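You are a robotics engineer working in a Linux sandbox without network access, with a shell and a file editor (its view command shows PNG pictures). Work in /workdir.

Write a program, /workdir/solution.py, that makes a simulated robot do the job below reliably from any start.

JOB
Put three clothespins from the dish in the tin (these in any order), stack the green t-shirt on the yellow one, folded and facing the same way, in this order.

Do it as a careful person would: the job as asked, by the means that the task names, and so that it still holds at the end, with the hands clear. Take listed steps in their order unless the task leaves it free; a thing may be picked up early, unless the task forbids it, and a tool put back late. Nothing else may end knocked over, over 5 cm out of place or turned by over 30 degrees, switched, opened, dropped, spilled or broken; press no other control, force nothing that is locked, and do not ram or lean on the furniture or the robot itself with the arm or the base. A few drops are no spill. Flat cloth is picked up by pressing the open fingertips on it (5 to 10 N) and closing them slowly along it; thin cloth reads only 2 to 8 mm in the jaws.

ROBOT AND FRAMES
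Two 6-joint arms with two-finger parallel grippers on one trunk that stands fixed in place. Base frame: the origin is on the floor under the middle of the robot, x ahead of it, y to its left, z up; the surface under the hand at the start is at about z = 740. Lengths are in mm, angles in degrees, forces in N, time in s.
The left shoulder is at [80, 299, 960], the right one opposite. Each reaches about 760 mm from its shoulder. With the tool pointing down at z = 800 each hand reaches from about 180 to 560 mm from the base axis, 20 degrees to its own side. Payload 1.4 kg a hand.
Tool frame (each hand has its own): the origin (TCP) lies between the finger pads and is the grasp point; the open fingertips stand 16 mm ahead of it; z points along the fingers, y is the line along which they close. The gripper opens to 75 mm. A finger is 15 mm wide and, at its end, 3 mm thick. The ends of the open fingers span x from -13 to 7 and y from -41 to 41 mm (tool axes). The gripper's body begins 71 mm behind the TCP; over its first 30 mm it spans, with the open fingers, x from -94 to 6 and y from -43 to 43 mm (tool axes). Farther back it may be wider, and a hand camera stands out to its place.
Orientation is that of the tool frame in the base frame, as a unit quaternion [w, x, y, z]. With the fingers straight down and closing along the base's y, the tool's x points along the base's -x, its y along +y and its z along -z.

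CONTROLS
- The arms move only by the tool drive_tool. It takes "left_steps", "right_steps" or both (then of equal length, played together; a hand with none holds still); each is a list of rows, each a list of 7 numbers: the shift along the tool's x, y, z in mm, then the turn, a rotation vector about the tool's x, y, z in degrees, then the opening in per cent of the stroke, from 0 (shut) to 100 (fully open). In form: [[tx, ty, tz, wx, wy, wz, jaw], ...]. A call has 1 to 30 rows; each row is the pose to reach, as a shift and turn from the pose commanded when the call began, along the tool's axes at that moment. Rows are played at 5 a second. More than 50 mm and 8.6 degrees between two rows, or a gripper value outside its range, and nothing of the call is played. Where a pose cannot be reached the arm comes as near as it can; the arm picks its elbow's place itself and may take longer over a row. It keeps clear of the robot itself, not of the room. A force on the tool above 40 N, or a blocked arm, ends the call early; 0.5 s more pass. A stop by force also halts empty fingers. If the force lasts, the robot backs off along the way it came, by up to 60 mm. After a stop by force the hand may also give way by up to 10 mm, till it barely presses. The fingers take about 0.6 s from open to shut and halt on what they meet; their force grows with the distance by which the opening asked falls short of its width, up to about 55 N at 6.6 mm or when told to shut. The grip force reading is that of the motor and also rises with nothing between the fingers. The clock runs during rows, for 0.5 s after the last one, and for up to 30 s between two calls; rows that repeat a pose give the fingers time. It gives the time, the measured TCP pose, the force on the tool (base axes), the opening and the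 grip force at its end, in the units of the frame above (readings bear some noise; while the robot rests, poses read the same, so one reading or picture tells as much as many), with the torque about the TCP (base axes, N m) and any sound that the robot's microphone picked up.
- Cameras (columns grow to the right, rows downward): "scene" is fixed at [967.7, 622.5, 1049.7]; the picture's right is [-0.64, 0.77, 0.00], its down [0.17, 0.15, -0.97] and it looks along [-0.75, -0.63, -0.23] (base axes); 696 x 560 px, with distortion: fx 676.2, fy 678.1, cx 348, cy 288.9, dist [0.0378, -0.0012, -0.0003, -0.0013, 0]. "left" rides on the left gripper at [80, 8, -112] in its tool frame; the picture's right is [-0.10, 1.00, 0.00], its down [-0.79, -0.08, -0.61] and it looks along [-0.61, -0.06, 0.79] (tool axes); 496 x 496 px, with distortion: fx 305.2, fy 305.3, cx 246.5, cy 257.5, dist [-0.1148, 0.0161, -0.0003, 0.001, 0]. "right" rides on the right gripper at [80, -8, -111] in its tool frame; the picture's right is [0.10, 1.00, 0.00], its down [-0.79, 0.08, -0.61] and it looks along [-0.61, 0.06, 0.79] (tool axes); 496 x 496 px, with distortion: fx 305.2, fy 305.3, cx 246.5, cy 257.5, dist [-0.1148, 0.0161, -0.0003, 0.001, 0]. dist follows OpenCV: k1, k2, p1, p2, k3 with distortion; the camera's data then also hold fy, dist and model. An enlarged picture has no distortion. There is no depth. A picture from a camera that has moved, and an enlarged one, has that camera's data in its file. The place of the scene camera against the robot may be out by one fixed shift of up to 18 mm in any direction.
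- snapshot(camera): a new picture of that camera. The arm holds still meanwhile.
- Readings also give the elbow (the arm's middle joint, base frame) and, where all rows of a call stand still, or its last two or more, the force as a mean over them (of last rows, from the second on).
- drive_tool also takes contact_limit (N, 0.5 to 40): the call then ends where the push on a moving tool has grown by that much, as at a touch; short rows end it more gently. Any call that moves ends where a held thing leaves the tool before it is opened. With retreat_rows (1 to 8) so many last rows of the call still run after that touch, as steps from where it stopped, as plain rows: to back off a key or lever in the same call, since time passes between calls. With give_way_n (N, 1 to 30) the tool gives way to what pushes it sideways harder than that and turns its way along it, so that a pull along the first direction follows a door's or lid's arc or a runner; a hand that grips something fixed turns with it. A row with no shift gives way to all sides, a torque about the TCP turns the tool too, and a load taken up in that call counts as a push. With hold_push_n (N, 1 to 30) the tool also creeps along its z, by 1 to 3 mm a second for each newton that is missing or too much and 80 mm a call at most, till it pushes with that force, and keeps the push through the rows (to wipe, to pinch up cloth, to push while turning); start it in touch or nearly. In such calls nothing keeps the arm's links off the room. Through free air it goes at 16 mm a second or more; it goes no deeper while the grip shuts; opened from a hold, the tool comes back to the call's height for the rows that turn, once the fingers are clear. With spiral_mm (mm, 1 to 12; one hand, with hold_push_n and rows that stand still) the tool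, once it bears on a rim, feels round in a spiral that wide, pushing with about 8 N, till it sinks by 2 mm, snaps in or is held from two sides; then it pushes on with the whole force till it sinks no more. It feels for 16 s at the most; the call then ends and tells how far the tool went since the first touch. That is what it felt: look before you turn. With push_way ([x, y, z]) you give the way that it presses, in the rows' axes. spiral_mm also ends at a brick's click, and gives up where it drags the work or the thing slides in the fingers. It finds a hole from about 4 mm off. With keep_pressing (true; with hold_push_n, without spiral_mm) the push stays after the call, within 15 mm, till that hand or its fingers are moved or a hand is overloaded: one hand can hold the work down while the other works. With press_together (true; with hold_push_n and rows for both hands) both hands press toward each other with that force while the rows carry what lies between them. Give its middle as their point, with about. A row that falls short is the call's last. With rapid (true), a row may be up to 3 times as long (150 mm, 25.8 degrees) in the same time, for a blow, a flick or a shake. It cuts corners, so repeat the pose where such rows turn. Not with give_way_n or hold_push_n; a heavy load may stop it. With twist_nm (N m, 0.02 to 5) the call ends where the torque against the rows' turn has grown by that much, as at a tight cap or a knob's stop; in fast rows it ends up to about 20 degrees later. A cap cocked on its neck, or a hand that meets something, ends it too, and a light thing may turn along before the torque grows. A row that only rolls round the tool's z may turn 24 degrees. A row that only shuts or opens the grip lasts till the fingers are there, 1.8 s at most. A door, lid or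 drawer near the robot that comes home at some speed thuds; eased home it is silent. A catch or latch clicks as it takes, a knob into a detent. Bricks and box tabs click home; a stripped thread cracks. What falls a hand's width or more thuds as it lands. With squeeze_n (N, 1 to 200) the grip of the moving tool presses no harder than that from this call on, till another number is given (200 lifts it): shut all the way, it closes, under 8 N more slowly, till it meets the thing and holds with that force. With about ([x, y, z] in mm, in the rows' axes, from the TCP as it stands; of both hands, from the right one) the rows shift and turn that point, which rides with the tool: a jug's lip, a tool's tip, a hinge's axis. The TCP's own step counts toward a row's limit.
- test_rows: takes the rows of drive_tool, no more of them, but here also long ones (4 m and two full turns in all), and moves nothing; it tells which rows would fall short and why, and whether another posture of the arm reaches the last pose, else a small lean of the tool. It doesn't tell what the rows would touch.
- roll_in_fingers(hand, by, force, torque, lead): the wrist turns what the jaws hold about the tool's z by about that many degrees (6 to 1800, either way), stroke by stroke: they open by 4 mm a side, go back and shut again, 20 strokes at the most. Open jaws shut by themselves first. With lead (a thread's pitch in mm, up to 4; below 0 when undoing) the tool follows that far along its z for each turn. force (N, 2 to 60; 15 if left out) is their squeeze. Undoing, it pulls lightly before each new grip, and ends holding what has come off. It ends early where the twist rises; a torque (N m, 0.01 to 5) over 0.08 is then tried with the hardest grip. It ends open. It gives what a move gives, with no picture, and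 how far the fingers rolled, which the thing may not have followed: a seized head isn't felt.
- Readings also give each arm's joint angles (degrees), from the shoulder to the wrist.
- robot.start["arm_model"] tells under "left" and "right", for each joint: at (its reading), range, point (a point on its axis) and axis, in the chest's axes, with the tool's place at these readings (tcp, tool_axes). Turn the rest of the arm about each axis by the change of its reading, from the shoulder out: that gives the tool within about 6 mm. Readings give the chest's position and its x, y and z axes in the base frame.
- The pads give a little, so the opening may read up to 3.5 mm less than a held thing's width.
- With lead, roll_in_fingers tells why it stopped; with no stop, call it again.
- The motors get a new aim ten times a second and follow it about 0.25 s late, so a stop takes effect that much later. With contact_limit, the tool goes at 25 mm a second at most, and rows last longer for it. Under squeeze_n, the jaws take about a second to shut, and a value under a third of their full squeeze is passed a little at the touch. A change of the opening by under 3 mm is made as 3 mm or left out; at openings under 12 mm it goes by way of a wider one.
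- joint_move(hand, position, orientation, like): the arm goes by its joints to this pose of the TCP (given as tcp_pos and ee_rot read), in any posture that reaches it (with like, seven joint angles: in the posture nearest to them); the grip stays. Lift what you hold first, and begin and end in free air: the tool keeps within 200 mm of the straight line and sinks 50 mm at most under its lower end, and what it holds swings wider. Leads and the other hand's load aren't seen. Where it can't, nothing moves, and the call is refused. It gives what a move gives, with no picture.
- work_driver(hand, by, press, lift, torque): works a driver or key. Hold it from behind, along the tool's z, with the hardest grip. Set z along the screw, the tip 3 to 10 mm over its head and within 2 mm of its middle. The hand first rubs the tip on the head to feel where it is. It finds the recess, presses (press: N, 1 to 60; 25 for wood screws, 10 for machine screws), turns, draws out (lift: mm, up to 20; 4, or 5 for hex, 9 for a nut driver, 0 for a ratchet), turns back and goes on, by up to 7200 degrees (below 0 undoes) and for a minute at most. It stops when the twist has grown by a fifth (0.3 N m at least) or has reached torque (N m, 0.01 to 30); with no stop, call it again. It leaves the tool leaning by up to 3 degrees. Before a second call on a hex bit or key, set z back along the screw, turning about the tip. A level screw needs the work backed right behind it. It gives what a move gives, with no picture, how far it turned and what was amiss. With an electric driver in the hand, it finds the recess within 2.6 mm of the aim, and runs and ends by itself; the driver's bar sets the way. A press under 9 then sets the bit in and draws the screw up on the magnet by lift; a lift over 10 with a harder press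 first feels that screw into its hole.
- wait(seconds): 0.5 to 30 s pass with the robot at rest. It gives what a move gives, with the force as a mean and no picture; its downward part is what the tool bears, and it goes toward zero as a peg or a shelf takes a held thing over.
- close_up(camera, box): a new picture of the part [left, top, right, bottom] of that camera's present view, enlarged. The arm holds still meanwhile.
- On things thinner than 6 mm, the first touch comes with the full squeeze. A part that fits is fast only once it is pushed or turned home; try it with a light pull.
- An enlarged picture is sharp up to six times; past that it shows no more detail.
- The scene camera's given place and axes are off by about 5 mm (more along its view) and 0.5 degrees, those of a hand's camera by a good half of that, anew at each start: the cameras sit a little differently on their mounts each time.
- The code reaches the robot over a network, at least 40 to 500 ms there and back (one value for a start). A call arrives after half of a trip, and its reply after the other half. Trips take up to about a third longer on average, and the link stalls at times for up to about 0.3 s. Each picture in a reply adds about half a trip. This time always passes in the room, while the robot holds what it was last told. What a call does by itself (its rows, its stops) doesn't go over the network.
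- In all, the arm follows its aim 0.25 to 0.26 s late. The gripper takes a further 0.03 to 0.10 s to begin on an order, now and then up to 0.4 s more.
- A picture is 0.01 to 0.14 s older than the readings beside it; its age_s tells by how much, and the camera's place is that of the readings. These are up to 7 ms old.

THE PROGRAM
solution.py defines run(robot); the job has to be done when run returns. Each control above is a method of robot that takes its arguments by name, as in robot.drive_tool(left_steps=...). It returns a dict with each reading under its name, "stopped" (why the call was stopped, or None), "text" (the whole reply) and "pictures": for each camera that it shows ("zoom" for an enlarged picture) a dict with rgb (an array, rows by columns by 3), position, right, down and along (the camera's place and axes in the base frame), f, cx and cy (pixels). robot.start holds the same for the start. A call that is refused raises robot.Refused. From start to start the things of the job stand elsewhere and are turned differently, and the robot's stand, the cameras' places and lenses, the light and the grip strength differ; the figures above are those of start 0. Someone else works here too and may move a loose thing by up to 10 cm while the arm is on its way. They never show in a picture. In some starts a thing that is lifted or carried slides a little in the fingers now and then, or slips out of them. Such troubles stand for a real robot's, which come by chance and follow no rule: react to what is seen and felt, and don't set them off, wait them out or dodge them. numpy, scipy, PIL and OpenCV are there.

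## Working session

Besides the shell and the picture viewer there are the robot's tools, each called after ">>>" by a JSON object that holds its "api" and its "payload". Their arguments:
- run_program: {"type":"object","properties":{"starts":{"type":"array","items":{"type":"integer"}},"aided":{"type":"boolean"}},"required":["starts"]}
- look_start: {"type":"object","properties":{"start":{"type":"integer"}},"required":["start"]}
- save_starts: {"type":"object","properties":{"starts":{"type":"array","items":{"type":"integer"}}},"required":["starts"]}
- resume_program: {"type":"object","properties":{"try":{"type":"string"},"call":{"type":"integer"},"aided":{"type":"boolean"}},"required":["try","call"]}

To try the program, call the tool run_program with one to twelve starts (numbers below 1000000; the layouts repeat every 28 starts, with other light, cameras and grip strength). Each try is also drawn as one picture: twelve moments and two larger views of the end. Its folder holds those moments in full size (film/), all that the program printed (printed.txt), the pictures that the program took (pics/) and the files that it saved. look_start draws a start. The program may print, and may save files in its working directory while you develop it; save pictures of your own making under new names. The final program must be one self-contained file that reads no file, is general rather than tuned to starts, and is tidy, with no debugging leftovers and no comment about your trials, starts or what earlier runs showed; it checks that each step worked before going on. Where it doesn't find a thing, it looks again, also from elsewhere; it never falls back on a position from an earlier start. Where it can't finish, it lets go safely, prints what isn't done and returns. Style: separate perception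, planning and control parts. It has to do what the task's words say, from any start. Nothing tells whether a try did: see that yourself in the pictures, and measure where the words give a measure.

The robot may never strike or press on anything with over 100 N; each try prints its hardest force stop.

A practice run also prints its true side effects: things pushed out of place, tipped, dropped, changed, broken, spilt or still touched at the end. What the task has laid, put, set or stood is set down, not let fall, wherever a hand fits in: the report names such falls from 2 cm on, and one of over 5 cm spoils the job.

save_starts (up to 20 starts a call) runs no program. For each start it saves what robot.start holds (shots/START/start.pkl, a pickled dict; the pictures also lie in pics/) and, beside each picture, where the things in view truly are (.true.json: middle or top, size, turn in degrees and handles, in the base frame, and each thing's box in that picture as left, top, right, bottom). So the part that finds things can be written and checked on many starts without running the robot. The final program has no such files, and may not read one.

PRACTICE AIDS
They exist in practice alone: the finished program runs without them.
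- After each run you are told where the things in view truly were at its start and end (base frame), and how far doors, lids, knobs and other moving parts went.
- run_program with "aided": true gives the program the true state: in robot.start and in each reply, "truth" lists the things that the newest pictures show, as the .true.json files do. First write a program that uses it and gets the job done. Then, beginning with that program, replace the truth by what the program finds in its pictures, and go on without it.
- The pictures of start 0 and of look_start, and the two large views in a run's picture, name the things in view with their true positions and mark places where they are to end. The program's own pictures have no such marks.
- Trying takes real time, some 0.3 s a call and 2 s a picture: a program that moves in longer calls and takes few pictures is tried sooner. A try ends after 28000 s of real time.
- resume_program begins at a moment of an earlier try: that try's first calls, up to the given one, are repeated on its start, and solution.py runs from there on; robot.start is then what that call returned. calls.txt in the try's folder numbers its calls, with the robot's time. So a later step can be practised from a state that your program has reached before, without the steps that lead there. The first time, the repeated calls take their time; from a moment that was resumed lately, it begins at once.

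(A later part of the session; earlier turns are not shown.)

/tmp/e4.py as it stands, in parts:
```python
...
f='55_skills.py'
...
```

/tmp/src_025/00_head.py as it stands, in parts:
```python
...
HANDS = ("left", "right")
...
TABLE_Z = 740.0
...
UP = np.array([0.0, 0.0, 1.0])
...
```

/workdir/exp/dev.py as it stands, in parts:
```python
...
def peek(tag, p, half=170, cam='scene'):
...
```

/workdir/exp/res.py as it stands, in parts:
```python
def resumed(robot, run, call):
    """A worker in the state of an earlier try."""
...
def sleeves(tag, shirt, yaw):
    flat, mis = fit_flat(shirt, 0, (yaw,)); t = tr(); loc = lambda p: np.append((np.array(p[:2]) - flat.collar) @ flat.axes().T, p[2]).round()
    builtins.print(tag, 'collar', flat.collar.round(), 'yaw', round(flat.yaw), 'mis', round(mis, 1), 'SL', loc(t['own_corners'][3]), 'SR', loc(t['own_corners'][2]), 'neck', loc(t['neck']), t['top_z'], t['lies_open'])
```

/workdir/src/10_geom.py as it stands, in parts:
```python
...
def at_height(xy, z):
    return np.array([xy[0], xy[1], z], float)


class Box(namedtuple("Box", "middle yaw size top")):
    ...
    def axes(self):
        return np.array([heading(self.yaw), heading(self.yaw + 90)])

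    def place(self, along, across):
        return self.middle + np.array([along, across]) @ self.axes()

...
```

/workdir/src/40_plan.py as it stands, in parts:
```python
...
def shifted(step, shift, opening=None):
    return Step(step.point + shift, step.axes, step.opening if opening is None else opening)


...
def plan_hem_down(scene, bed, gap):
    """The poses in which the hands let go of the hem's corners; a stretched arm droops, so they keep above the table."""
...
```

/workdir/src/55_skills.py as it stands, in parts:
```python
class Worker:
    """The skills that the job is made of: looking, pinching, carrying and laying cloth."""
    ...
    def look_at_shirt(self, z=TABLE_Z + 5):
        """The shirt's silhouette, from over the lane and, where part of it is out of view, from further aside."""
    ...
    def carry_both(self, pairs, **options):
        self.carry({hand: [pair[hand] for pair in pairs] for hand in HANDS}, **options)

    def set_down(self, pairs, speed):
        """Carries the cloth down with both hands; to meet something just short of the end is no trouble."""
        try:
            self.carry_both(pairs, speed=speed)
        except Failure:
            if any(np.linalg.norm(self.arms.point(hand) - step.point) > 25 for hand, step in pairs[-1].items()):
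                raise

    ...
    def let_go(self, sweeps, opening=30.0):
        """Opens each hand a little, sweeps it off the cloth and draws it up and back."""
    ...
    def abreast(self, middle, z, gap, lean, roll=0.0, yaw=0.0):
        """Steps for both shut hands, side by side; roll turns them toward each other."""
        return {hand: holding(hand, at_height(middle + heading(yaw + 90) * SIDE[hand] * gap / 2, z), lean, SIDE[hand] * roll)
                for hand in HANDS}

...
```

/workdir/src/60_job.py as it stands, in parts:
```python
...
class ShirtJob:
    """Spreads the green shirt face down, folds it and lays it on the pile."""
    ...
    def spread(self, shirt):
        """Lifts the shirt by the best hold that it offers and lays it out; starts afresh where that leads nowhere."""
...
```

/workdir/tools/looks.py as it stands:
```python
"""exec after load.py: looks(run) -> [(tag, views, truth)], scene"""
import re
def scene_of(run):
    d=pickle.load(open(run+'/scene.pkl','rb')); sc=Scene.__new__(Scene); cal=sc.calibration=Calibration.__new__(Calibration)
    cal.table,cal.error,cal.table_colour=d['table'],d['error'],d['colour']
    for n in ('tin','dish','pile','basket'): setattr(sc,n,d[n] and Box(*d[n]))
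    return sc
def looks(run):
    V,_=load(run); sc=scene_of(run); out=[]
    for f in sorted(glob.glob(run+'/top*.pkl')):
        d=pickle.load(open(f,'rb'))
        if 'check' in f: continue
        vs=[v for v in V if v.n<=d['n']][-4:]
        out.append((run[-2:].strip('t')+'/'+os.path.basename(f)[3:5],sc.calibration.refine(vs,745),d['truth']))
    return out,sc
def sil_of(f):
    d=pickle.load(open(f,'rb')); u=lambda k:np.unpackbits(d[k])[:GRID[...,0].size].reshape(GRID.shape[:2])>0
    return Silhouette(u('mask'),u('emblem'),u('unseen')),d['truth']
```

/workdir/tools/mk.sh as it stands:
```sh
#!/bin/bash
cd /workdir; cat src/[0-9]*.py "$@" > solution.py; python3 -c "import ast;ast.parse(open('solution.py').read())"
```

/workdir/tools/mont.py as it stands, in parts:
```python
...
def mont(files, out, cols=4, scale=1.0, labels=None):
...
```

```bash
cd /workdir && cat src/30_ground.py | sed -n 95,231p; ls runs | tail -30; cat tools/folds.py
```

```text
        for side in range(4):
            out, sideways = ((GRID[self.mask] - self.middle) @ heading(yaw + 90 * side + more) for more in (0, 90))
            places = np.linspace(*np.percentile(sideways, (8, 92)), 30)
            profile = np.array([out[np.abs(sideways - place) < 3].max() for place in places])
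            line = least_squares(lambda x: soft(profile - x[0] - x[1] * places, 3.0), [np.median(profile), 0]).x
            farthest = max(farthest, (profile - line[0] - line[1] * places).max())
        return float(farthest)

    def print_area(self):
        return self.emblem.sum() * CELL ** 2

    def shift_in(self, view, spot, z):
        """How far the outline round a spot lies from where it was, by a view from close by.

        A stretched arm sags, so that the table seems higher; a slanting view takes much of the shift for that.
        """
        rows, columns = np.nonzero(shirt_rim(view)[1])
        rays = view.rays(np.column_stack([columns, rows]))[::3] if len(rows) else np.zeros((0, 3))
        rays = rays[np.linalg.norm(view.hit(rays, z) - spot, axis=1) < 85]
        if len(rays) < 20:
            return np.zeros(3)
        shifts = np.moveaxis(np.mgrid[-30:31:2, -30:31:2], 0, -1).reshape(-1, 2).astype(float)
        play = np.interp(np.linalg.norm(spot - arm_base(view.hand)), (400, 650), (0.3, 1.5))
        fits = []
        for rise in range(-6, 25, 2):
            misfit = np.minimum(np.abs(grid_values(self.depth, view.hit(rays, z + rise) - shifts[:, None])), 14).mean(1)
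            misfit += np.hypot(np.linalg.norm(shifts, axis=1), rise / play) / 12
            fits.append((misfit.min(), *shifts[misfit.argmin()], rise))
        return np.array(min(fits)[1:])

    def box(self, yaw):
        """The box round the shirt, with small peaks left out."""
        axes = np.array([heading(yaw), heading(yaw + 90)])
        least, most = np.percentile(self.outline @ axes.T, (2, 98), axis=0)
        return Box((least + most) / 2 @ axes, yaw, most - least, None)


SHIRT_LENGTH = 425.0
HALF_SHIRT = np.array([(16, 0), (0, 55), (38, 152), (65, 222), (165, 192), (165, 152), (SHIRT_LENGTH, 146)], float)


def shirt_outline(spacing):
    """Evenly spaced points round the flat shirt, along and across from its collar."""
    corners = np.concatenate([HALF_SHIRT, HALF_SHIRT[::-1] * [1, -1]])
    lengths = np.append(0, np.cumsum(np.linalg.norm(np.diff(corners, axis=0), axis=1)))
    return np.column_stack([np.interp(np.arange(0, lengths[-1], spacing), lengths, part) for part in corners.T])


class Flat(namedtuple("Flat", "collar yaw")):
    """The place of a shirt that lies flat; yaw points from its collar to its hem."""

    OUTLINE = shirt_outline(15.0)

    def axes(self):
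        return np.array([heading(self.yaw), heading(self.yaw + 90)])

    def place(self, along, across):
        return self.collar + np.array([along, across]) @ self.axes()

    def outline(self):
        return self.collar + self.OUTLINE @ self.axes()

    def corner(self, shirt, part, side):
        """The tip of a sleeve or a corner of the hem, on the left (1) or the right (-1) side."""
        place, way = {"sleeve": ((80, 215), (-0.4, 1.0)), "hem": ((SHIRT_LENGTH, 146), (1.0, 0.8))}[part]
        near = shirt.outline[np.linalg.norm(shirt.outline - self.place(place[0], side * place[1]), axis=1) < 110]
        if not len(near):
            raise Failure("the t-shirt does not lie as it should")
        return near[(near @ (np.multiply(way, (1, side)) @ self.axes())).argmax()]


def fit_flat(shirt, start=0.0, yaws=range(0, 360, 20)):
    """The flat shirt whose outline, from a start below the collar on, fits a silhouette best, and its mean misfit."""
    part = Flat.OUTLINE[:, 0] >= start

    def misfit(x):
        return shirt.distances(Flat(x[:2], x[2]).outline()[part])

    fits = []
    for yaw in yaws:
        hem = shirt.tip(heading(yaw)) @ heading(yaw) - 10
        body = shirt.outline[shirt.outline @ heading(yaw) > hem - 120] @ heading(yaw + 90)
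        collar = heading(yaw) * (hem - SHIRT_LENGTH) + heading(yaw + 90) * (body.min() + body.max()) / 2
        x = least_squares(lambda x: soft(misfit(x), 8.0), [*collar, yaw], x_scale=[3, 3, 1], max_nfev=25).x
        fits.append((Flat(x[:2], wrap(x[2])), float(np.abs(misfit(x)).mean())))
    return min(fits, key=lambda fit: fit[1])


HALF_NECK = np.array([(13, 0), (12, 20), (7, 38), (1, 55), (10, 72), (20, 88), (30, 105)], float)


def find_neck(shirt, flat):
    """How far to the left of the outline's middle the neck lies; the two layers may have slid on each other."""
    shape = np.concatenate([HALF_NECK, HALF_NECK[1:] * [1, -1]])
    along, across = flat.axes()
    ahead = (shirt.tip(-along) - flat.collar) @ along

    def misfit(x):
        points = flat.place(*x[:2]) + shape @ [heading(flat.yaw + x[2]), heading(flat.yaw + x[2] + 90)]
        return np.append(soft(shirt.distances(points), 5.0), x[2] / 3)

    fits = (least_squares(misfit, [ahead, side, 0.0], bounds=([-np.inf, -55, -20], [np.inf, 55, 20]), max_nfev=25)
            for side in (-40, -20, 0, 20, 40))
    return float(min(fits, key=lambda fit: fit.cost).x[1])


# ----------------------------------------------------------------------------
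# Perception: the shirt as it hangs
# ----------------------------------------------------------------------------

def lowest_height(view, holder):
    """How far down the shirt hangs from a hand, by one view from the side; None if it is not in view."""
    across = np.append(normal_of(unit(holder[:2] - view.position[:2])), 0.0)
    drop, side = np.mgrid[0:640:3, -150:150:3]
    points = holder + side[..., None] * across - drop[..., None] * UP
    parts = blobs(sample(view, shirt_masks(view)[0], points), 60)
    return points[parts[0], 2].min() if parts else None


def lowest_corner(views, holder, height, depth):
    """The place some way above the lowest point of the hanging shirt, carved out by several views, or None."""
    offsets = np.moveaxis(np.mgrid[-140:140:4, -140:140:4, -64:100:4], 0, -1)
    points = at_height(holder, height) + offsets
    solid, seen = np.ones(points.shape[:3], bool), np.zeros(points.shape[:3], int)
    for view in views:
        clear = sample(view, view.clear, points)
        solid &= sample(view, grown(shirt_masks(view)[0], 3), points) | ~clear
        seen += clear
    cloud = points[solid & (seen == len(views))]
    if len(cloud) < 60:
        return None
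    cloud = cloud[np.argsort(cloud[:, 2], kind="stable")]
    tip = cloud[5:25][np.linalg.norm(cloud[5:25, None] - cloud[:40], axis=-1).sum(1).argmin()]
    near = cloud[(np.linalg.norm(cloud[:, :2] - tip[:2], axis=1) < 28) & (cloud[:, 2] < tip[2] + depth)]
    return at_height(near.mean(0), tip[2] + depth - 6)


022_start23
022_start25
022_start3
022_start4
022_start5
023_start0
023_start1
023_start10
023_start12
023_start15
023_start2
023_start23
023_start25
023_start3
023_start4
023_start5
023_start9
024_start2
025_start11
025_start13
025_start14
025_start16
025_start17
025_start18
025_start21
025_start22
025_start24
025_start26
025_start7
025_start8
"""folds.py out RUN...: per fold attempt: flat, hem corners folded, strip, packet, hang, stack views"""
import sys,glob,cv2,re,numpy as np; sys.path.insert(0,'/workdir/tools'); from mont import mont
ims=[];L=[]
key=lambda f:int(re.search(r'(\d+)',f.split('/')[-1]).group(1))
for R in sys.argv[2:]:
    F=sorted(glob.glob(R+'/top*.jpg')+glob.glob(R+'/z*.jpg'),key=key)
    H=[i for i,f in enumerate(F) if 'fold_sides' in f]
    for n,h in enumerate(H):
        G=F[h:(H[n+1]-1 if n+1<len(H) else None)]
        first=lambda t:([f for f in G if re.search(t,f)] or [None])[0]
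        for f in [F[h-1],F[h],first('fold_hem'),first(r'top\d+_stack'),first('hang'),first('pile0'),first('pile1')]:
            im=cv2.imread(f) if f else np.zeros((280,280,3),np.uint8)
            if f and '/top' in f: im=im[30:,15:-15]
            k=280/im.shape[0]; im=cv2.resize(im,None,fx=k,fy=k,interpolation=cv2.INTER_AREA); c=im.shape[1]//2
            ims.append(im[:,max(c-140,0):c+140]); L.append(R.split('start')[1]+' '+(f.split('/')[-1][:-4] if f else ''))
mont(ims,sys.argv[1],7,1.0,L)
```

View /workdir/start0/pics/000_scene.png

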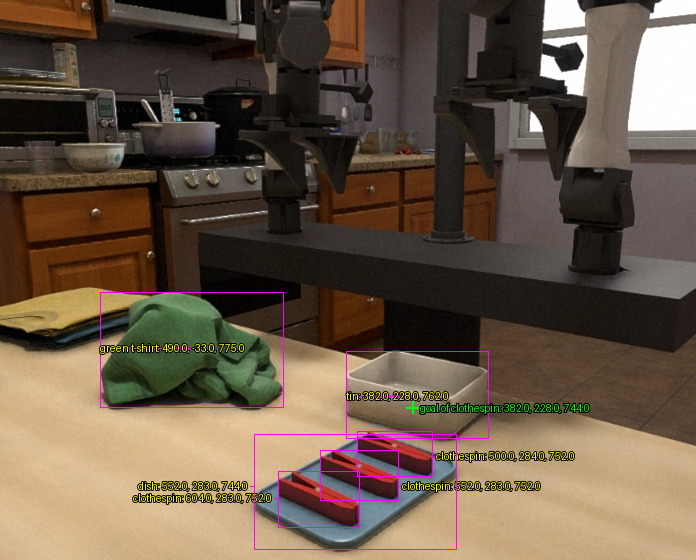

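```bash
cd /workdir && python3 tools/folds.py v/f1.jpg runs/025_start17 runs/025_start21 runs/025_start22 runs/025_start24 runs/025_start14 runs/025_start26 && cat tools/load.py && cat /tmp/t12.py
```

```text
"""exec this: gives src/* and load(run) -> views (in order), truth"""
import sys,glob,pickle,json,os,time
sys.path.insert(0,'/workdir/tools'); from mont import mont
for _f in sorted(glob.glob('/workdir/src/[0-9]*.py')): exec(compile(open(_f).read(),_f,'exec'))
np.set_printoptions(precision=1,suppress=True,linewidth=190)
def load(run, most=999):
    calls=pickle.load(open(run+'/log.pkl','rb')); s=run.split('start')[1]
    files=[f for f in sorted(glob.glob(run+'/pics/*.png'),key=lambda f:int(os.path.basename(f).split('_')[0])) if not os.path.basename(f).startswith('000')]
    last=None; views=[]; truth={}; k=0
    try: last=pickle.load(open(run+'/start.pkl','rb'))
    except Exception:
        if os.path.exists(f'/workdir/shots/{s}/start.pkl'): last=pickle.load(open(f'/workdir/shots/{s}/start.pkl','rb'))
    for n,(name,kw,rep,pics) in enumerate(calls):
        if 'left_tcp_pos' in rep: last=rep
        for t in rep.get('truth',[]):
            if t['name']=='clothespin':
                P=truth.setdefault('pins',[])
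                if len(P)<3 and all(np.linalg.norm(np.array(p['centre'])-t['centre'])>10 for p in P): P.append(t)
            truth.setdefault(t['name'],t)
        for cam,p in pics.items():
            f=files[k]; k+=1
            if cam in HANDS and len(views)<most:
                assert cam in f,(f,cam)
                w,x,y,z=last[cam+'_ee_rot']
                v=View(cam,dict(p,rgb=cv2.imread(f)[...,::-1].copy()),np.array(last[cam+'_tcp_pos'],float),Rotation.from_quat([x,y,z,w]).as_matrix(),last[cam+'_joint angles'],last[cam+'_grip_width'])
                v.n=n+1; v.truth=rep.get('truth'); views.append(v)
    return views,truth
def ortho(views, z=745):
    acc, wt = 0, 0
    for v in views:
        w = from_above(v, cv2.distanceTransform(v.clear.astype(np.uint8), cv2.DIST_L2, 3).clip(0, 25) / 25, z)
        w = w * np.exp(-np.linalg.norm(GRID - v.position[:2], axis=-1) / 25.)
        acc = acc + from_above(v, v.rgb, z) * w[..., None]; wt = wt + w
    return np.ascontiguousarray((acc / np.maximum(wt, 1e-30)[..., None])[..., ::-1].astype(np.uint8))
__name__='x'; exec(open('/workdir/tools/load.py').read()); exec(open('/workdir/tools/looks.py').read())
import re
key=lambda f:int(re.search(r'top(\d+)',f).group(1))
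def prof(sil,yaw,origin,alongs):
    out=[]
    for a in alongs:
        try:
            p=origin+heading(yaw)*a; l=(sil.edge(p,heading(yaw+90))-p)@heading(yaw+90); r=(sil.edge(p,heading(yaw-90))-p)@heading(yaw-90)
            out.append('%3d|%-3d'%(l,r))
        except Failure: out.append('   -   ')
    return ' '.join(out)
for R in sorted(glob.glob('runs/025_start*')):
    F=sorted(glob.glob(R+'/top*.pkl'),key=key)
    for i,f in enumerate(F):
        if 'fold_hem' not in f: continue
        d=pickle.load(open(F[i-2],'rb')); flat,_=fit_flat(sil_of(F[i-2]) if not isinstance(sil_of(F[i-2]),tuple) else sil_of(F[i-2])[0],0,(5,))
        S=lambda f:(lambda s:s[0] if isinstance(s,tuple) else s)(sil_of(f))
        t=d['truth']; loc=lambda p:((np.array(p[:2])-flat.collar)@flat.axes().T).round()
        print(R[5:],'yaw',round(flat.yaw),'topz',t['top_z'],'SL',loc(t['own_corners'][3]),'SR',loc(t['own_corners'][2]),'neck',loc(t['neck']))
        t2=pickle.load(open(f,'rb'))['truth']; n=np.array(t2['neck'][:2]); s=S(f); b=s.box(flat.yaw); hem=s.section(b.place(.45*b.size[0],0),heading(flat.yaw+90))[0]; yaw=angle_of(hem-n)
        print('   strip ',prof(s,yaw,n,(30,70,110,150,190,230,270,310,350,390)),t2['top_z'])
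        for g in F[i+1:i+4]:
            if '_stack' in g and 'check' not in g:
                t3=pickle.load(open(g,'rb'))['truth']; print('   packet',prof(S(g),yaw,np.array(t3['neck'][:2]),(30,70,110,150,190)),t3['top_z']); break
        for g in F[i+1:i+5]:
            if 'check' in g:
                t3=pickle.load(open(g,'rb'))['truth']; s=S(g); n=np.array(t3['neck'][:2]); print('   stack ',prof(s,angle_of(s.middle-n),n,(30,70,110,150,190)),t3['top_z']); break
```

View /workdir/v/f1.jpg

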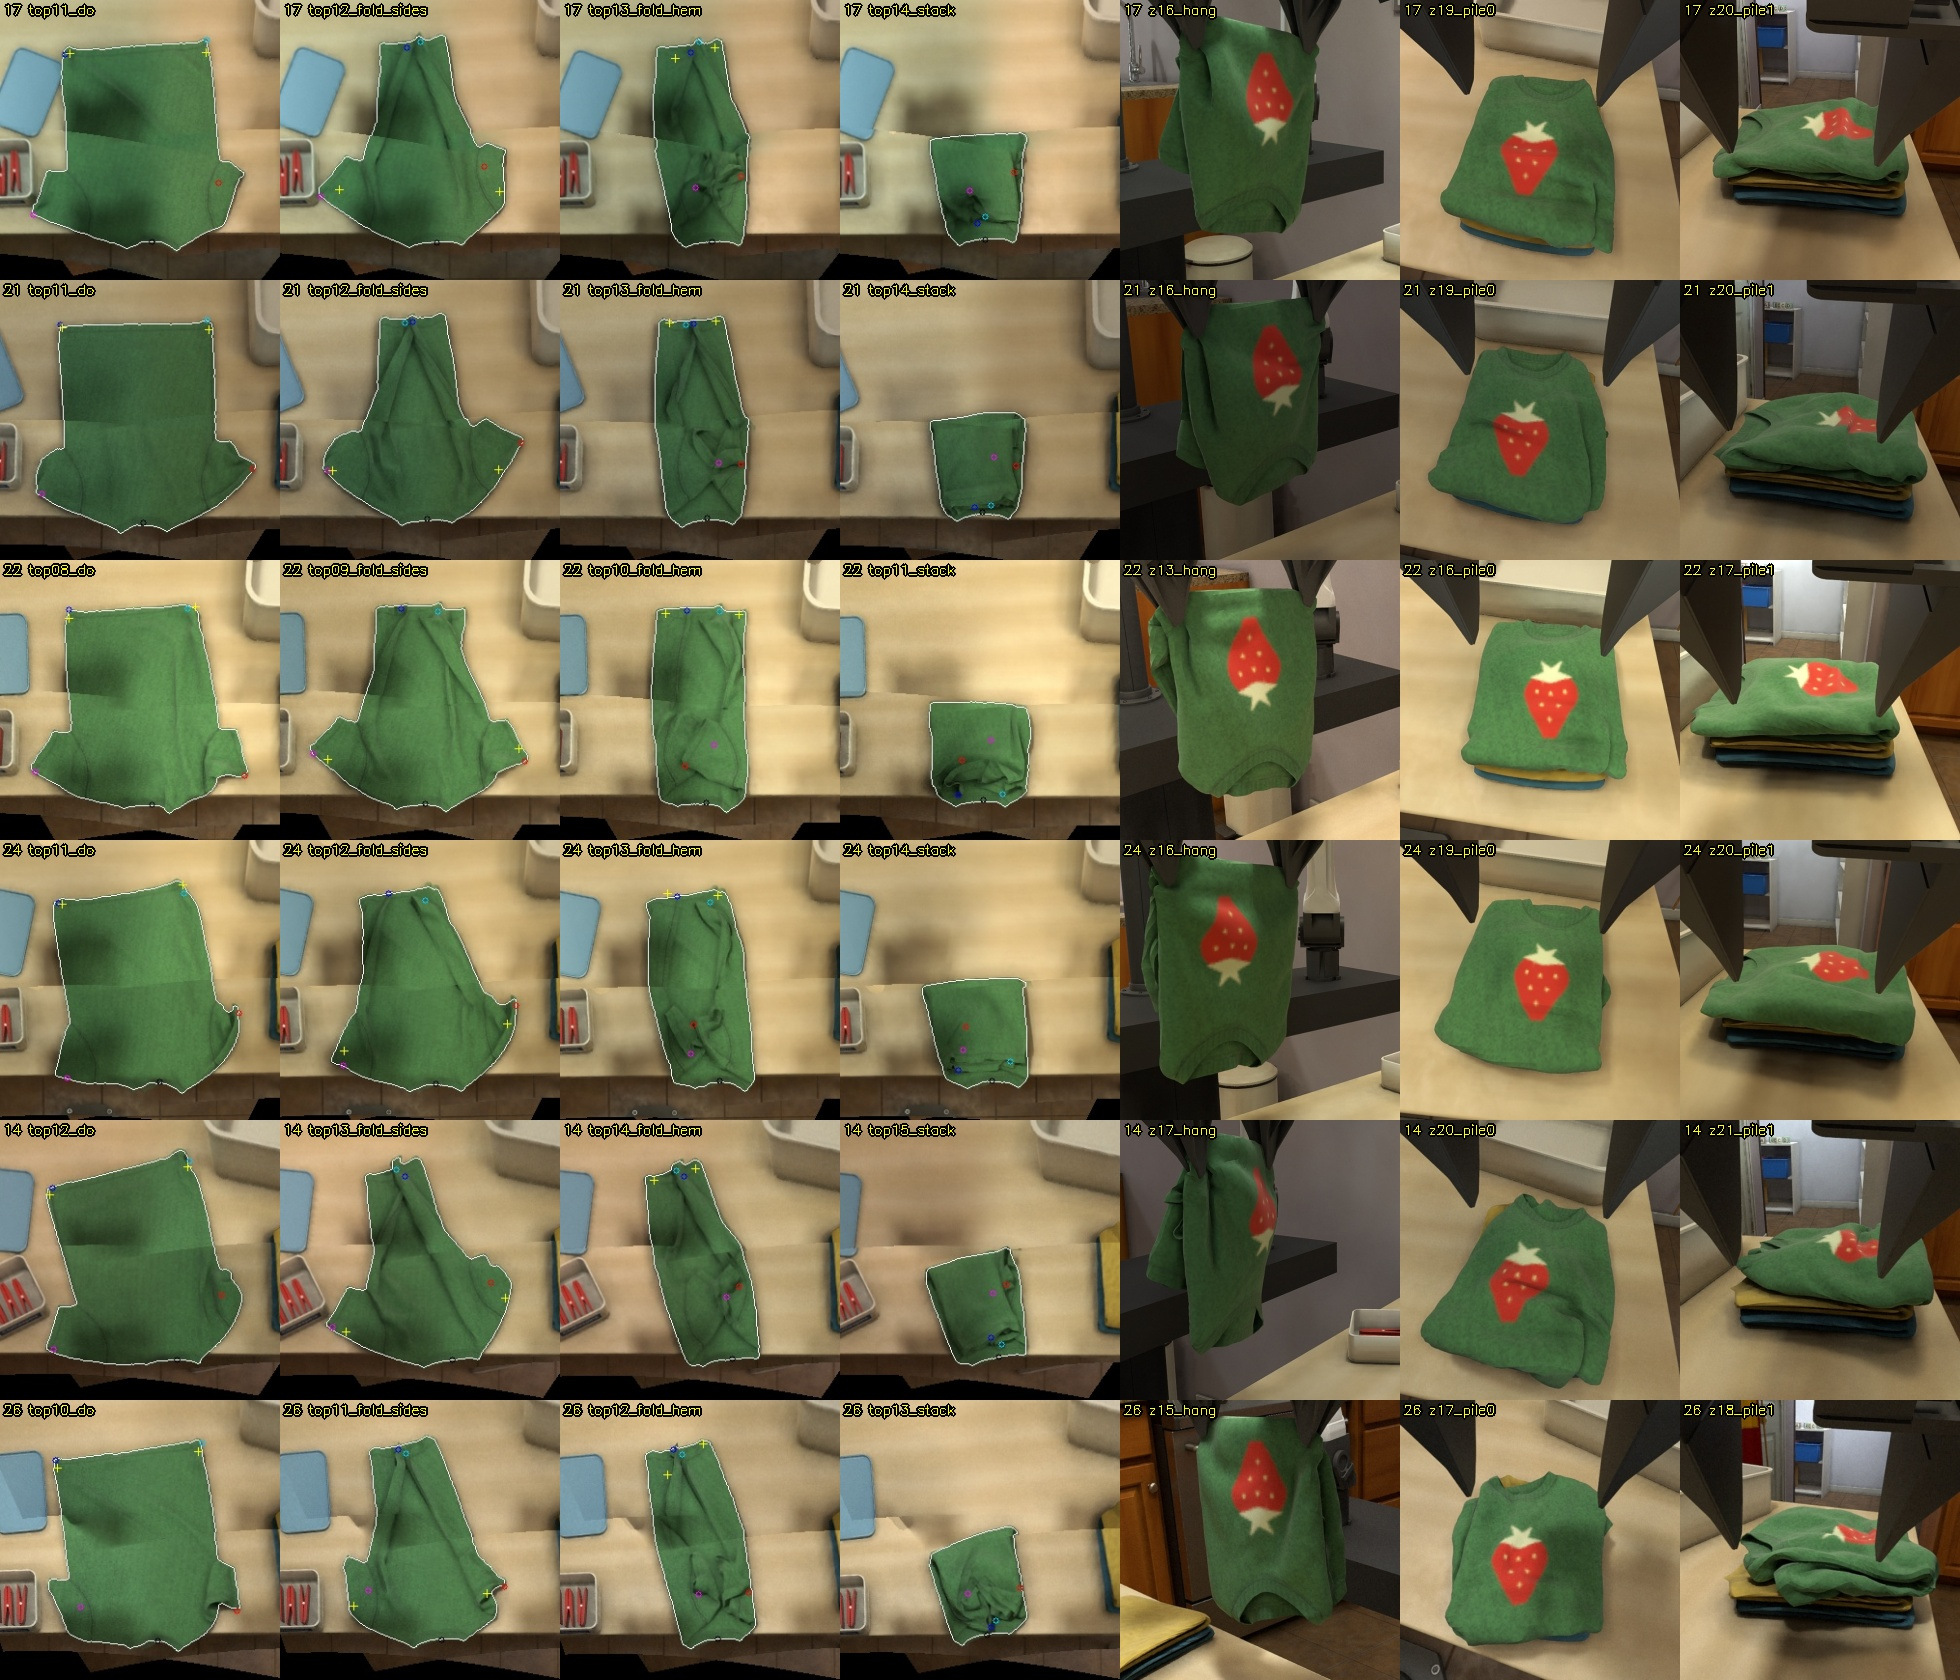

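```bash
cd /workdir && sed -n 1,147p src/10_geom.py | grep -n -i -A12 "TRUNK_FRONT =" | head -70; grep -n "BED\|CAL" runs/025_start17/log.txt | cut -c1-250
```

```text
11:CAL {'left': array([ 1.6,  1.4,  4.3,  1. ,  1.7, -3.3]), 'right': array([-0.9, -1.7, -0.1, -6.6,  0.9, -2.3])} [ 276.9 1109.5    0.2] lane (np.float64(-293.0), np.float64(214.34801493107676)) {'clothespin': {'name': 'clothespin', 'centre': [612.0
58:BED Flat(collar=array([239., -11.]), yaw=2)
```

```bash
cd /workdir && sed -n 1,95p src/30_ground.py
```

```text
# ----------------------------------------------------------------------------
# Perception: the shirt as seen from above
# ----------------------------------------------------------------------------

CELL = 2.0
GRID_ORIGIN = np.array([120.0, -660.0])
GRID = np.moveaxis(np.mgrid[0:410, 0:660], 0, -1) * CELL + GRID_ORIGIN


def grid_points(cells):
    """Places on the table of cells given as (column, row)."""
    return np.asarray(cells)[..., ::-1] * CELL + GRID_ORIGIN


def grid_cells(points):
    return ((np.asarray(points) - GRID_ORIGIN) / CELL)[..., ::-1]


def grid_values(field, points):
    cells = np.round(grid_cells(points)).astype(int)
    return field[np.clip(cells[..., 1], 0, field.shape[0] - 1), np.clip(cells[..., 0], 0, field.shape[1] - 1)]


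def from_above(view, image, z):
    """A picture or mask laid on the grid, as if all that it shows lay at one height."""
    points = np.dstack([GRID, np.full(GRID.shape[:2], z)])
    pixels = view.pixels(points).astype(np.float32)
    pixels[(points - view.position) @ view.frame[:, 2] < 30] = -9
    return cv2.remap(image.astype(np.float32), pixels[..., 0], pixels[..., 1], cv2.INTER_LINEAR)


def vote(views, masks, z):
    """For each cell of the grid, the share of the views that have it in each of their masks, and whether any shows it.

    The nearest cameras count the most.
    """
    votes, seen = 0, 0
    for view in views:
        layers = from_above(view, np.dstack([view.clear, *masks(view)]), z)
        weight = (layers[..., 0] > 0.99) * np.exp(-np.linalg.norm(GRID - view.position[:2], axis=-1) / 70)
        votes, seen = votes + weight * np.moveaxis(layers[..., 1:], -1, 0), seen + weight
    return votes / np.maximum(seen, 1e-30), seen > 0


def find_shirt(views, z):
    """The silhouette of the shirt on a level plane, or None."""
    (cloth, emblem), seen = vote(views, shirt_masks, z)
    parts = blobs(grown(shrunk(cloth > 0.6, 2), 2), 1500)
    if not parts:
        return None
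    mask = filled(shrunk(grown(parts[0], 2), 2))
    return Silhouette(mask, mask & (emblem > 0.5), ~seen)


class Silhouette:
    """The shirt on the grid, with its red print and the cells that no view showed."""

    def __init__(self, mask, emblem, unseen):
        self.mask, self.emblem, self.unseen = mask, emblem, unseen
        self.area = mask.sum() * CELL ** 2
        self.middle = GRID[mask].mean(0)
        self.outline = grid_points(outline_of(mask))
        inner, outer = (cv2.distanceTransform(np.uint8(part), cv2.DIST_L2, 5) for part in (mask, ~mask))
        self.depth = cv2.GaussianBlur((inner - outer) * CELL, (0, 0), 1.5).astype(float)

    def tip(self, direction):
        """The outline's farthest point in a direction."""
        return self.outline[(self.outline @ direction).argmax()]

    def inside(self, tip, distance):
        """The place that lies deepest in the cloth at some distance from a tip."""
        ring = tip + distance * np.array([heading(a) for a in range(0, 360, 5)])
        return ring[grid_values(self.depth, ring).argmax()]

    def edge(self, start, way):
        """Where a line from a place on the shirt leaves it."""
        line = start + way * np.arange(300)[:, None]
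        on_cloth = line[grid_values(self.mask, line)]
        if not len(on_cloth):
            raise Failure("the t-shirt does not lie as it should")
        return on_cloth[-1]

    def section(self, start, way):
        """The middle and the length of the shirt's cut along a line."""
        ends = [self.edge(start, way * side) for side in (1, -1)]
        return np.mean(ends, axis=0), float(np.linalg.norm(ends[0] - ends[1]))

    def distances(self, points):
        """How far inside of the outline some places lie."""
        return map_coordinates(self.depth, grid_cells(points).T[::-1], order=1, mode="nearest")

    def jutting(self, yaw):
        """How far the outline stands out, at the most, from the straight lines along its four sides."""
        farthest = 0.0
        for side in range(4):
```

```bash
cd /workdir && cat src/10_geom.py
```

```text
# ----------------------------------------------------------------------------
# Geometry
# ----------------------------------------------------------------------------

JOINT_LIMITS = np.array([[-145, 170], [-85, 115], [5, 172], [-86, 86], [5, 175], [-115, 115]])
UPPER_ARM, FOREARM, FOREARM_BEND = 264.0, 252.2, 13.76
WRIST, HAND_LENGTH, HAND_OFFSET = 74.0, 166.3, 44.0
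LONGEST_REACH = 506.0   # shoulder to wrist
CAMERA = np.array([80.0, 0.0, -112.0])
TRUNK_FRONT, TRUNK_TOP = 197.0, 886.0   # a hand camera keeps ahead of the one or above the other


def turn(axis, angle):
    c, s = np.cos(np.radians(angle)), np.sin(np.radians(angle))
    if axis == "y":
        return np.array([[c, 0, s], [0, 1, 0], [-s, 0, c]])
    return np.array([[c, -s, 0], [s, c, 0], [0, 0, 1]])


def twist(vector):
    return cv2.Rodrigues(np.radians(np.asarray(vector, float)))[0]


def twist_between(axes, other):
    """The rotation vector, in the first axes, that turns them into the other."""
    return Rotation.from_matrix(axes.T @ other).as_rotvec(degrees=True)


def unit(v):
    v = np.asarray(v, float)
    return v / max(np.linalg.norm(v), 1e-9)


def heading(angle):
    return np.array([np.cos(np.radians(angle)), np.sin(np.radians(angle))])


def angle_of(v):
    return float(np.degrees(np.arctan2(v[1], v[0])))


def normal_of(v):
    """The vector turned a quarter turn to the left."""
    return np.array([-v[1], v[0]])


def wrap(angle, period=360.0):
    return (angle + period / 2) % period - period / 2


def at_height(xy, z):
    return np.array([xy[0], xy[1], z], float)


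class Box(namedtuple("Box", "middle yaw size top")):
    """A thing that stands on the table; its first side lies along yaw."""

    def axes(self):
        return np.array([heading(self.yaw), heading(self.yaw + 90)])

    def place(self, along, across):
        return self.middle + np.array([along, across]) @ self.axes()

    def local(self, points):
        return (np.asarray(points)[..., :2] - self.middle) @ self.axes().T

    def corners(self):
        return self.middle + np.array([[1, 1], [-1, 1], [-1, -1], [1, -1]]) * self.size / 2 @ self.axes()

    def distance(self, points):
        return np.linalg.norm(np.maximum(np.abs(self.local(points)) - np.array(self.size) / 2, 0), axis=-1)


def arm_base(hand):
    return np.array([60.0, 300.0 * SIDE[hand]])


def bearing(hand, point):
    return angle_of(np.asarray(point)[:2] - arm_base(hand))


def tool_axes(toward, lean=0.0, yaw=None):
    """Fingers down, leaning toward one direction; the camera looks toward yaw."""
    roll = 0.0 if yaw is None else toward - yaw
    return turn("z", toward) @ turn("y", -lean) @ np.diag([-1.0, 1.0, -1.0]) @ turn("z", roll)


def joint_angles(hand, point, axes):
    """The six joint angles of a tool pose, or None beyond the arm's reach."""
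    wrist = point - HAND_LENGTH * axes[:, 2] - HAND_OFFSET * axes[:, 0]
    offset = wrist[:2] - arm_base(hand)
    swing = angle_of(offset)
    local = turn("z", -swing) @ axes
    yaw = np.degrees(np.arcsin(np.clip(local[1, 2], -1, 1)))
    pitch = np.degrees(np.arctan2(-local[2, 2], local[0, 2]))
    out, up = np.array([np.linalg.norm(offset) - 20, wrist[2] - 960]) - WRIST * heading(-pitch)
    span = np.hypot(out, up)
    if not 60 < span < LONGEST_REACH:
        return None
    bend = np.arccos((span ** 2 - UPPER_ARM ** 2 - FOREARM ** 2) / (2 * UPPER_ARM * FOREARM))
    shoulder = np.degrees(np.arctan2(out, up) - np.arctan2(
        FOREARM * np.sin(bend), UPPER_ARM + FOREARM * np.cos(bend)))
    elbow = np.degrees(bend) + FOREARM_BEND
    rest = (turn("y", pitch) @ turn("z", yaw)).T @ local
    roll = np.degrees(np.arctan2(rest[2, 1], rest[1, 1]))
    side = SIDE[hand]
    return np.array([-side * swing, shoulder, elbow, pitch - shoulder - elbow + 90,
                     90 + side * yaw, -side * roll])


def clear_of_trunk(point, axes, margin=0.0):
    camera = point + axes @ CAMERA
    return camera[0] > TRUNK_FRONT + margin or camera[2] > TRUNK_TOP + margin


def reachable(hand, point, axes, margin=0.0):
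    q = joint_angles(hand, point, axes)
    return q is not None and clear_of_trunk(point, axes, margin) and bool(
        np.all((q > JOINT_LIMITS[:, 0] + margin) & (q < JOINT_LIMITS[:, 1] - margin)))


def within_reach(hand, point, axes):
    """The tool axes, leaned and rolled just enough for the arm to reach the point."""
    toward = turn("z", bearing(hand, point))
    for lean in sorted(range(-60, 126, 2), key=lambda lean: max(lean, -4 * lean)):
        leaned = toward @ turn("y", -lean) @ toward.T @ axes
        q = joint_angles(hand, point, leaned)
        if q is not None:
            excess = q[-1] - np.clip(q[-1], *(JOINT_LIMITS[-1] + [1, -1]))
            leaned = leaned @ turn("z", SIDE[hand] * excess)
            if reachable(hand, point, leaned):
                return leaned
    raise Failure(f"the {hand} arm does not reach {np.round(point)}")


def tilt_and_roll(hand, start, goal):
    """The tilt about x and y, then the roll, from one step to another, the way round that the wrist can go."""
    local = start.axes.T @ goal.axes
    tilt = unit(np.cross(UP, local[:, 2])) * np.degrees(np.arccos(np.clip(local[2, 2], -1, 1)))
    roll = angle_of((twist(tilt).T @ local)[:, 0])
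    joints = [joint_angles(hand, step.point, step.axes) for step in (start, goal)]
    if all(q is not None for q in joints):
        by_wrist = SIDE[hand] * (joints[0][-1] - joints[1][-1])
        roll = by_wrist + wrap(roll - by_wrist)
    return tilt + roll * UP
```

```bash
cd /workdir && cat > exp/e12.py <<'EOF'

ROUTES = {
 'now': [(20, 440, 45), (30, 380, 40), (220, 184), (355, 46)],
 'taut': [(5, 440, 45), (70, 385, 45), (160, 310, 40), (260, 215), (360, 90)],
 'edge': [(-12, 440, 45), (-12, 330, 35), (110, 270, 35), (240, 165), (355, 50)],
}
def lay(self, gap, bed, route):
    along, ends = at_height(bed.axes()[0], 0), plan_hem_down(self.scene, bed, gap)
    pairs = [self.abreast(bed.place(r[0], 0), TABLE_Z + r[1], gap, r[2], 0, bed.yaw * (r[0] > 60)) for r in route if len(r) == 3]
    pairs += [{hand: shifted(end, UP * (r[1] - 12) - along * (410 - r[0])) for hand, end in ends.items()} for r in route + [(410, 12)] if len(r) == 2]
    self.carry_both(pairs[:1], speed=200)
    peek('hang', at_height(bed.place(20, 0), 900), 330)
    self.set_down(pairs[1:], 200)
    self.let_go({hand: along[:2] * 7 for hand in HANDS})
def go(robot):
    w = resumed(robot, '025_start17', 213); job = ShirtJob(w)
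    shirt = w.look_at_shirt()
    for name in ('edge', 'taut', 'now', 'edge', 'taut', 'now', 'edge'):
        Worker.lay_away = lambda s, g, b: lay(s, g, b, ROUTES[name])
        job.holds = []
        job.spread(shirt); shirt = w.look_at_shirt(); sleeves(f'{name} {job.holds}', shirt, job.bed.yaw)
EOF
tools/mk.sh exp/dev.py exp/res.py exp/e12.py
```

```text
(no output)
```

>>> {"api": "resume_program", "payload": {"try": "025_start17", "call": 213, "aided": true}}

```text
start 17: the program ran to its end; ended at 568 s after 158 calls; force stops 0; side effects: none; picture: runs/026_start17/film.png
truly, at the start (base frame, mm): clothespin middle [515.0, 261.0, 752.0], turned -112.0 degrees; wash tin top [387.0, 285.0, 744.0], turned -89.0 degrees; clothespin middle [563.0, 242.0, 752.0], turned -112.0 degrees; clothespin middle [612.0, 222.0, 752.0], turned -112.0 degrees; green t-shirt middle [487.0, -29.0, 772.0], its own corners (two of the hem, then the upper outer ends) [[566.0, -25.0, 741.0], [494.0, -34.0, 741.0], [438.0, 69.0, 741.0], [542.0, -106.0, 741.0]], the middle of its top edge [403.0, -7.0, 745.0], 21% lying open; tin middle [387.0, 285.0, 762.0], turned -89.0 degrees; folded yellow t-shirt middle [430.0, -394.0, 771.0], turned -90.0 degrees; folded blue t-shirt middle [428.0, -391.0, 750.0], turned -92.0 degrees
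truly, at the end (base frame, mm): clothespin middle [381.0, 316.0, 752.0], turned -179.0 degrees; clothespin middle [386.0, 287.0, 752.0], turned 1.0 degrees; green t-shirt middle [441.0, -17.0, 744.0], its own corners (two of the hem, then the upper outer ends) [[665.0, 137.0, 750.0], [660.0, -147.0, 742.0], [306.0, -150.0, 748.0], [301.0, 164.0, 743.0]], the middle of its top edge [257.0, -28.0, 722.0], 91% lying open; dish middle [566.0, 240.0, 744.0], turned -111.0 degrees; tin middle [387.0, 285.0, 762.0], turned -89.0 degrees; folded yellow t-shirt middle [430.0, -394.0, 771.0], turned -90.0 degrees; folded blue t-shirt middle [428.0, -391.0, 750.0], turned -92.0 degrees
edge ['hem'] collar [241. -16.] yaw 2 mis 7.4 SL [ 62. 185. 741.] SR [  83. -215.  751.] neck [ 18.   6. 719.] 762.0 0.92
taut ['hem'] collar [243.  -9.] yaw 1 mis 8.9 SL [ 86. 178. 741.] SR [ 129. -163.  746.] neck [ 15.  -6. 718.] 770.0 0.92
now ['hem'] collar [244. -14.] yaw 2 mis 6.9 SL [ 65. 185. 741.] SR [ 123. -174.  747.] neck [ 14.  -6. 720.] 771.0 0.92
edge ['hem'] collar [239. -26.] yaw 3 mis 9.1 SL [ 59. 192. 743.] SR [  61. -136.  748.] neck [ 17.  -1. 716.] 762.0 0.9
taut ['hem'] collar [243. -25.] yaw 3 mis 7.5 SL [ 84. 183. 741.] SR [ 102. -145.  744.] neck [ 14. -11. 719.] 764.0 0.94
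now ['hem'] collar [244. -28.] yaw 2 mis 7.0 SL [ 65. 196. 742.] SR [ 120. -174.  745.] neck [ 14.  -7. 720.] 765.0 0.93
edge ['hem'] collar [243. -23.] yaw 1 mis 8.9 SL [ 61. 187. 743.] SR [  62. -127.  748.] neck [ 14.  -5. 722.] 760.0 0.91
```

```bash
cd /workdir; cat tools/seq.py; python3 - <<'EOF'
import sys,glob,cv2,re; sys.path.insert(0,'tools'); from mont import mont
key=lambda f:int(re.search(r'(\d+)',f.split('/')[-1]).group(1))
R='runs/026_start17'
T=sorted(glob.glob(R+'/top*.jpg'),key=key)[1:]; Z=sorted(glob.glob(R+'/z*.jpg'),key=key)
ims=[cv2.resize(cv2.imread(f),(280,280)) for f in T]+[cv2.resize(cv2.imread(f)[:,:][0:, 87:-87],(280,280)) for f in Z]
mont(ims,'v/a.jpg',7,1.0,[f.split('/')[-1] for f in T+Z])
EOF
```

```text
"""seq.py out size RUN...: the looks of each try with the hold chosen"""
import sys,glob,cv2,re; sys.path.insert(0,'/workdir/tools'); from mont import mont
ims=[];L=[]; S=int(sys.argv[2])
key=lambda f:int(re.search(r'(\d+)',f.split('/')[-1]).group(1))
for R in sys.argv[3:]:
    info={}; cur=None
    for l in open(R+'/log.txt'):
        w=l.split()
        if not w: continue
        if w[0]=='LOOK' and w[1]!='none': cur=int(w[1]); info[cur]='#'+w[4]
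        elif cur and w[0]=='HOLD': info[cur]+=' '+w[1]
        elif cur and w[0]=='TAUT': info[cur]+=' '+w[1]
        elif cur and w[0]=='PRINT' and 'stack' not in l: info[cur]+=' !'
    for f in sorted(glob.glob(R+'/top*.jpg'),key=key):
        ims.append(cv2.resize(cv2.imread(f)[20:],(S,S*300//320),interpolation=cv2.INTER_AREA)); L.append(f"{R.split('start')[1]}/{key(f)} {info.get(key(f),'')}")
mont(ims,sys.argv[1],1980//S,1.0,L)
```

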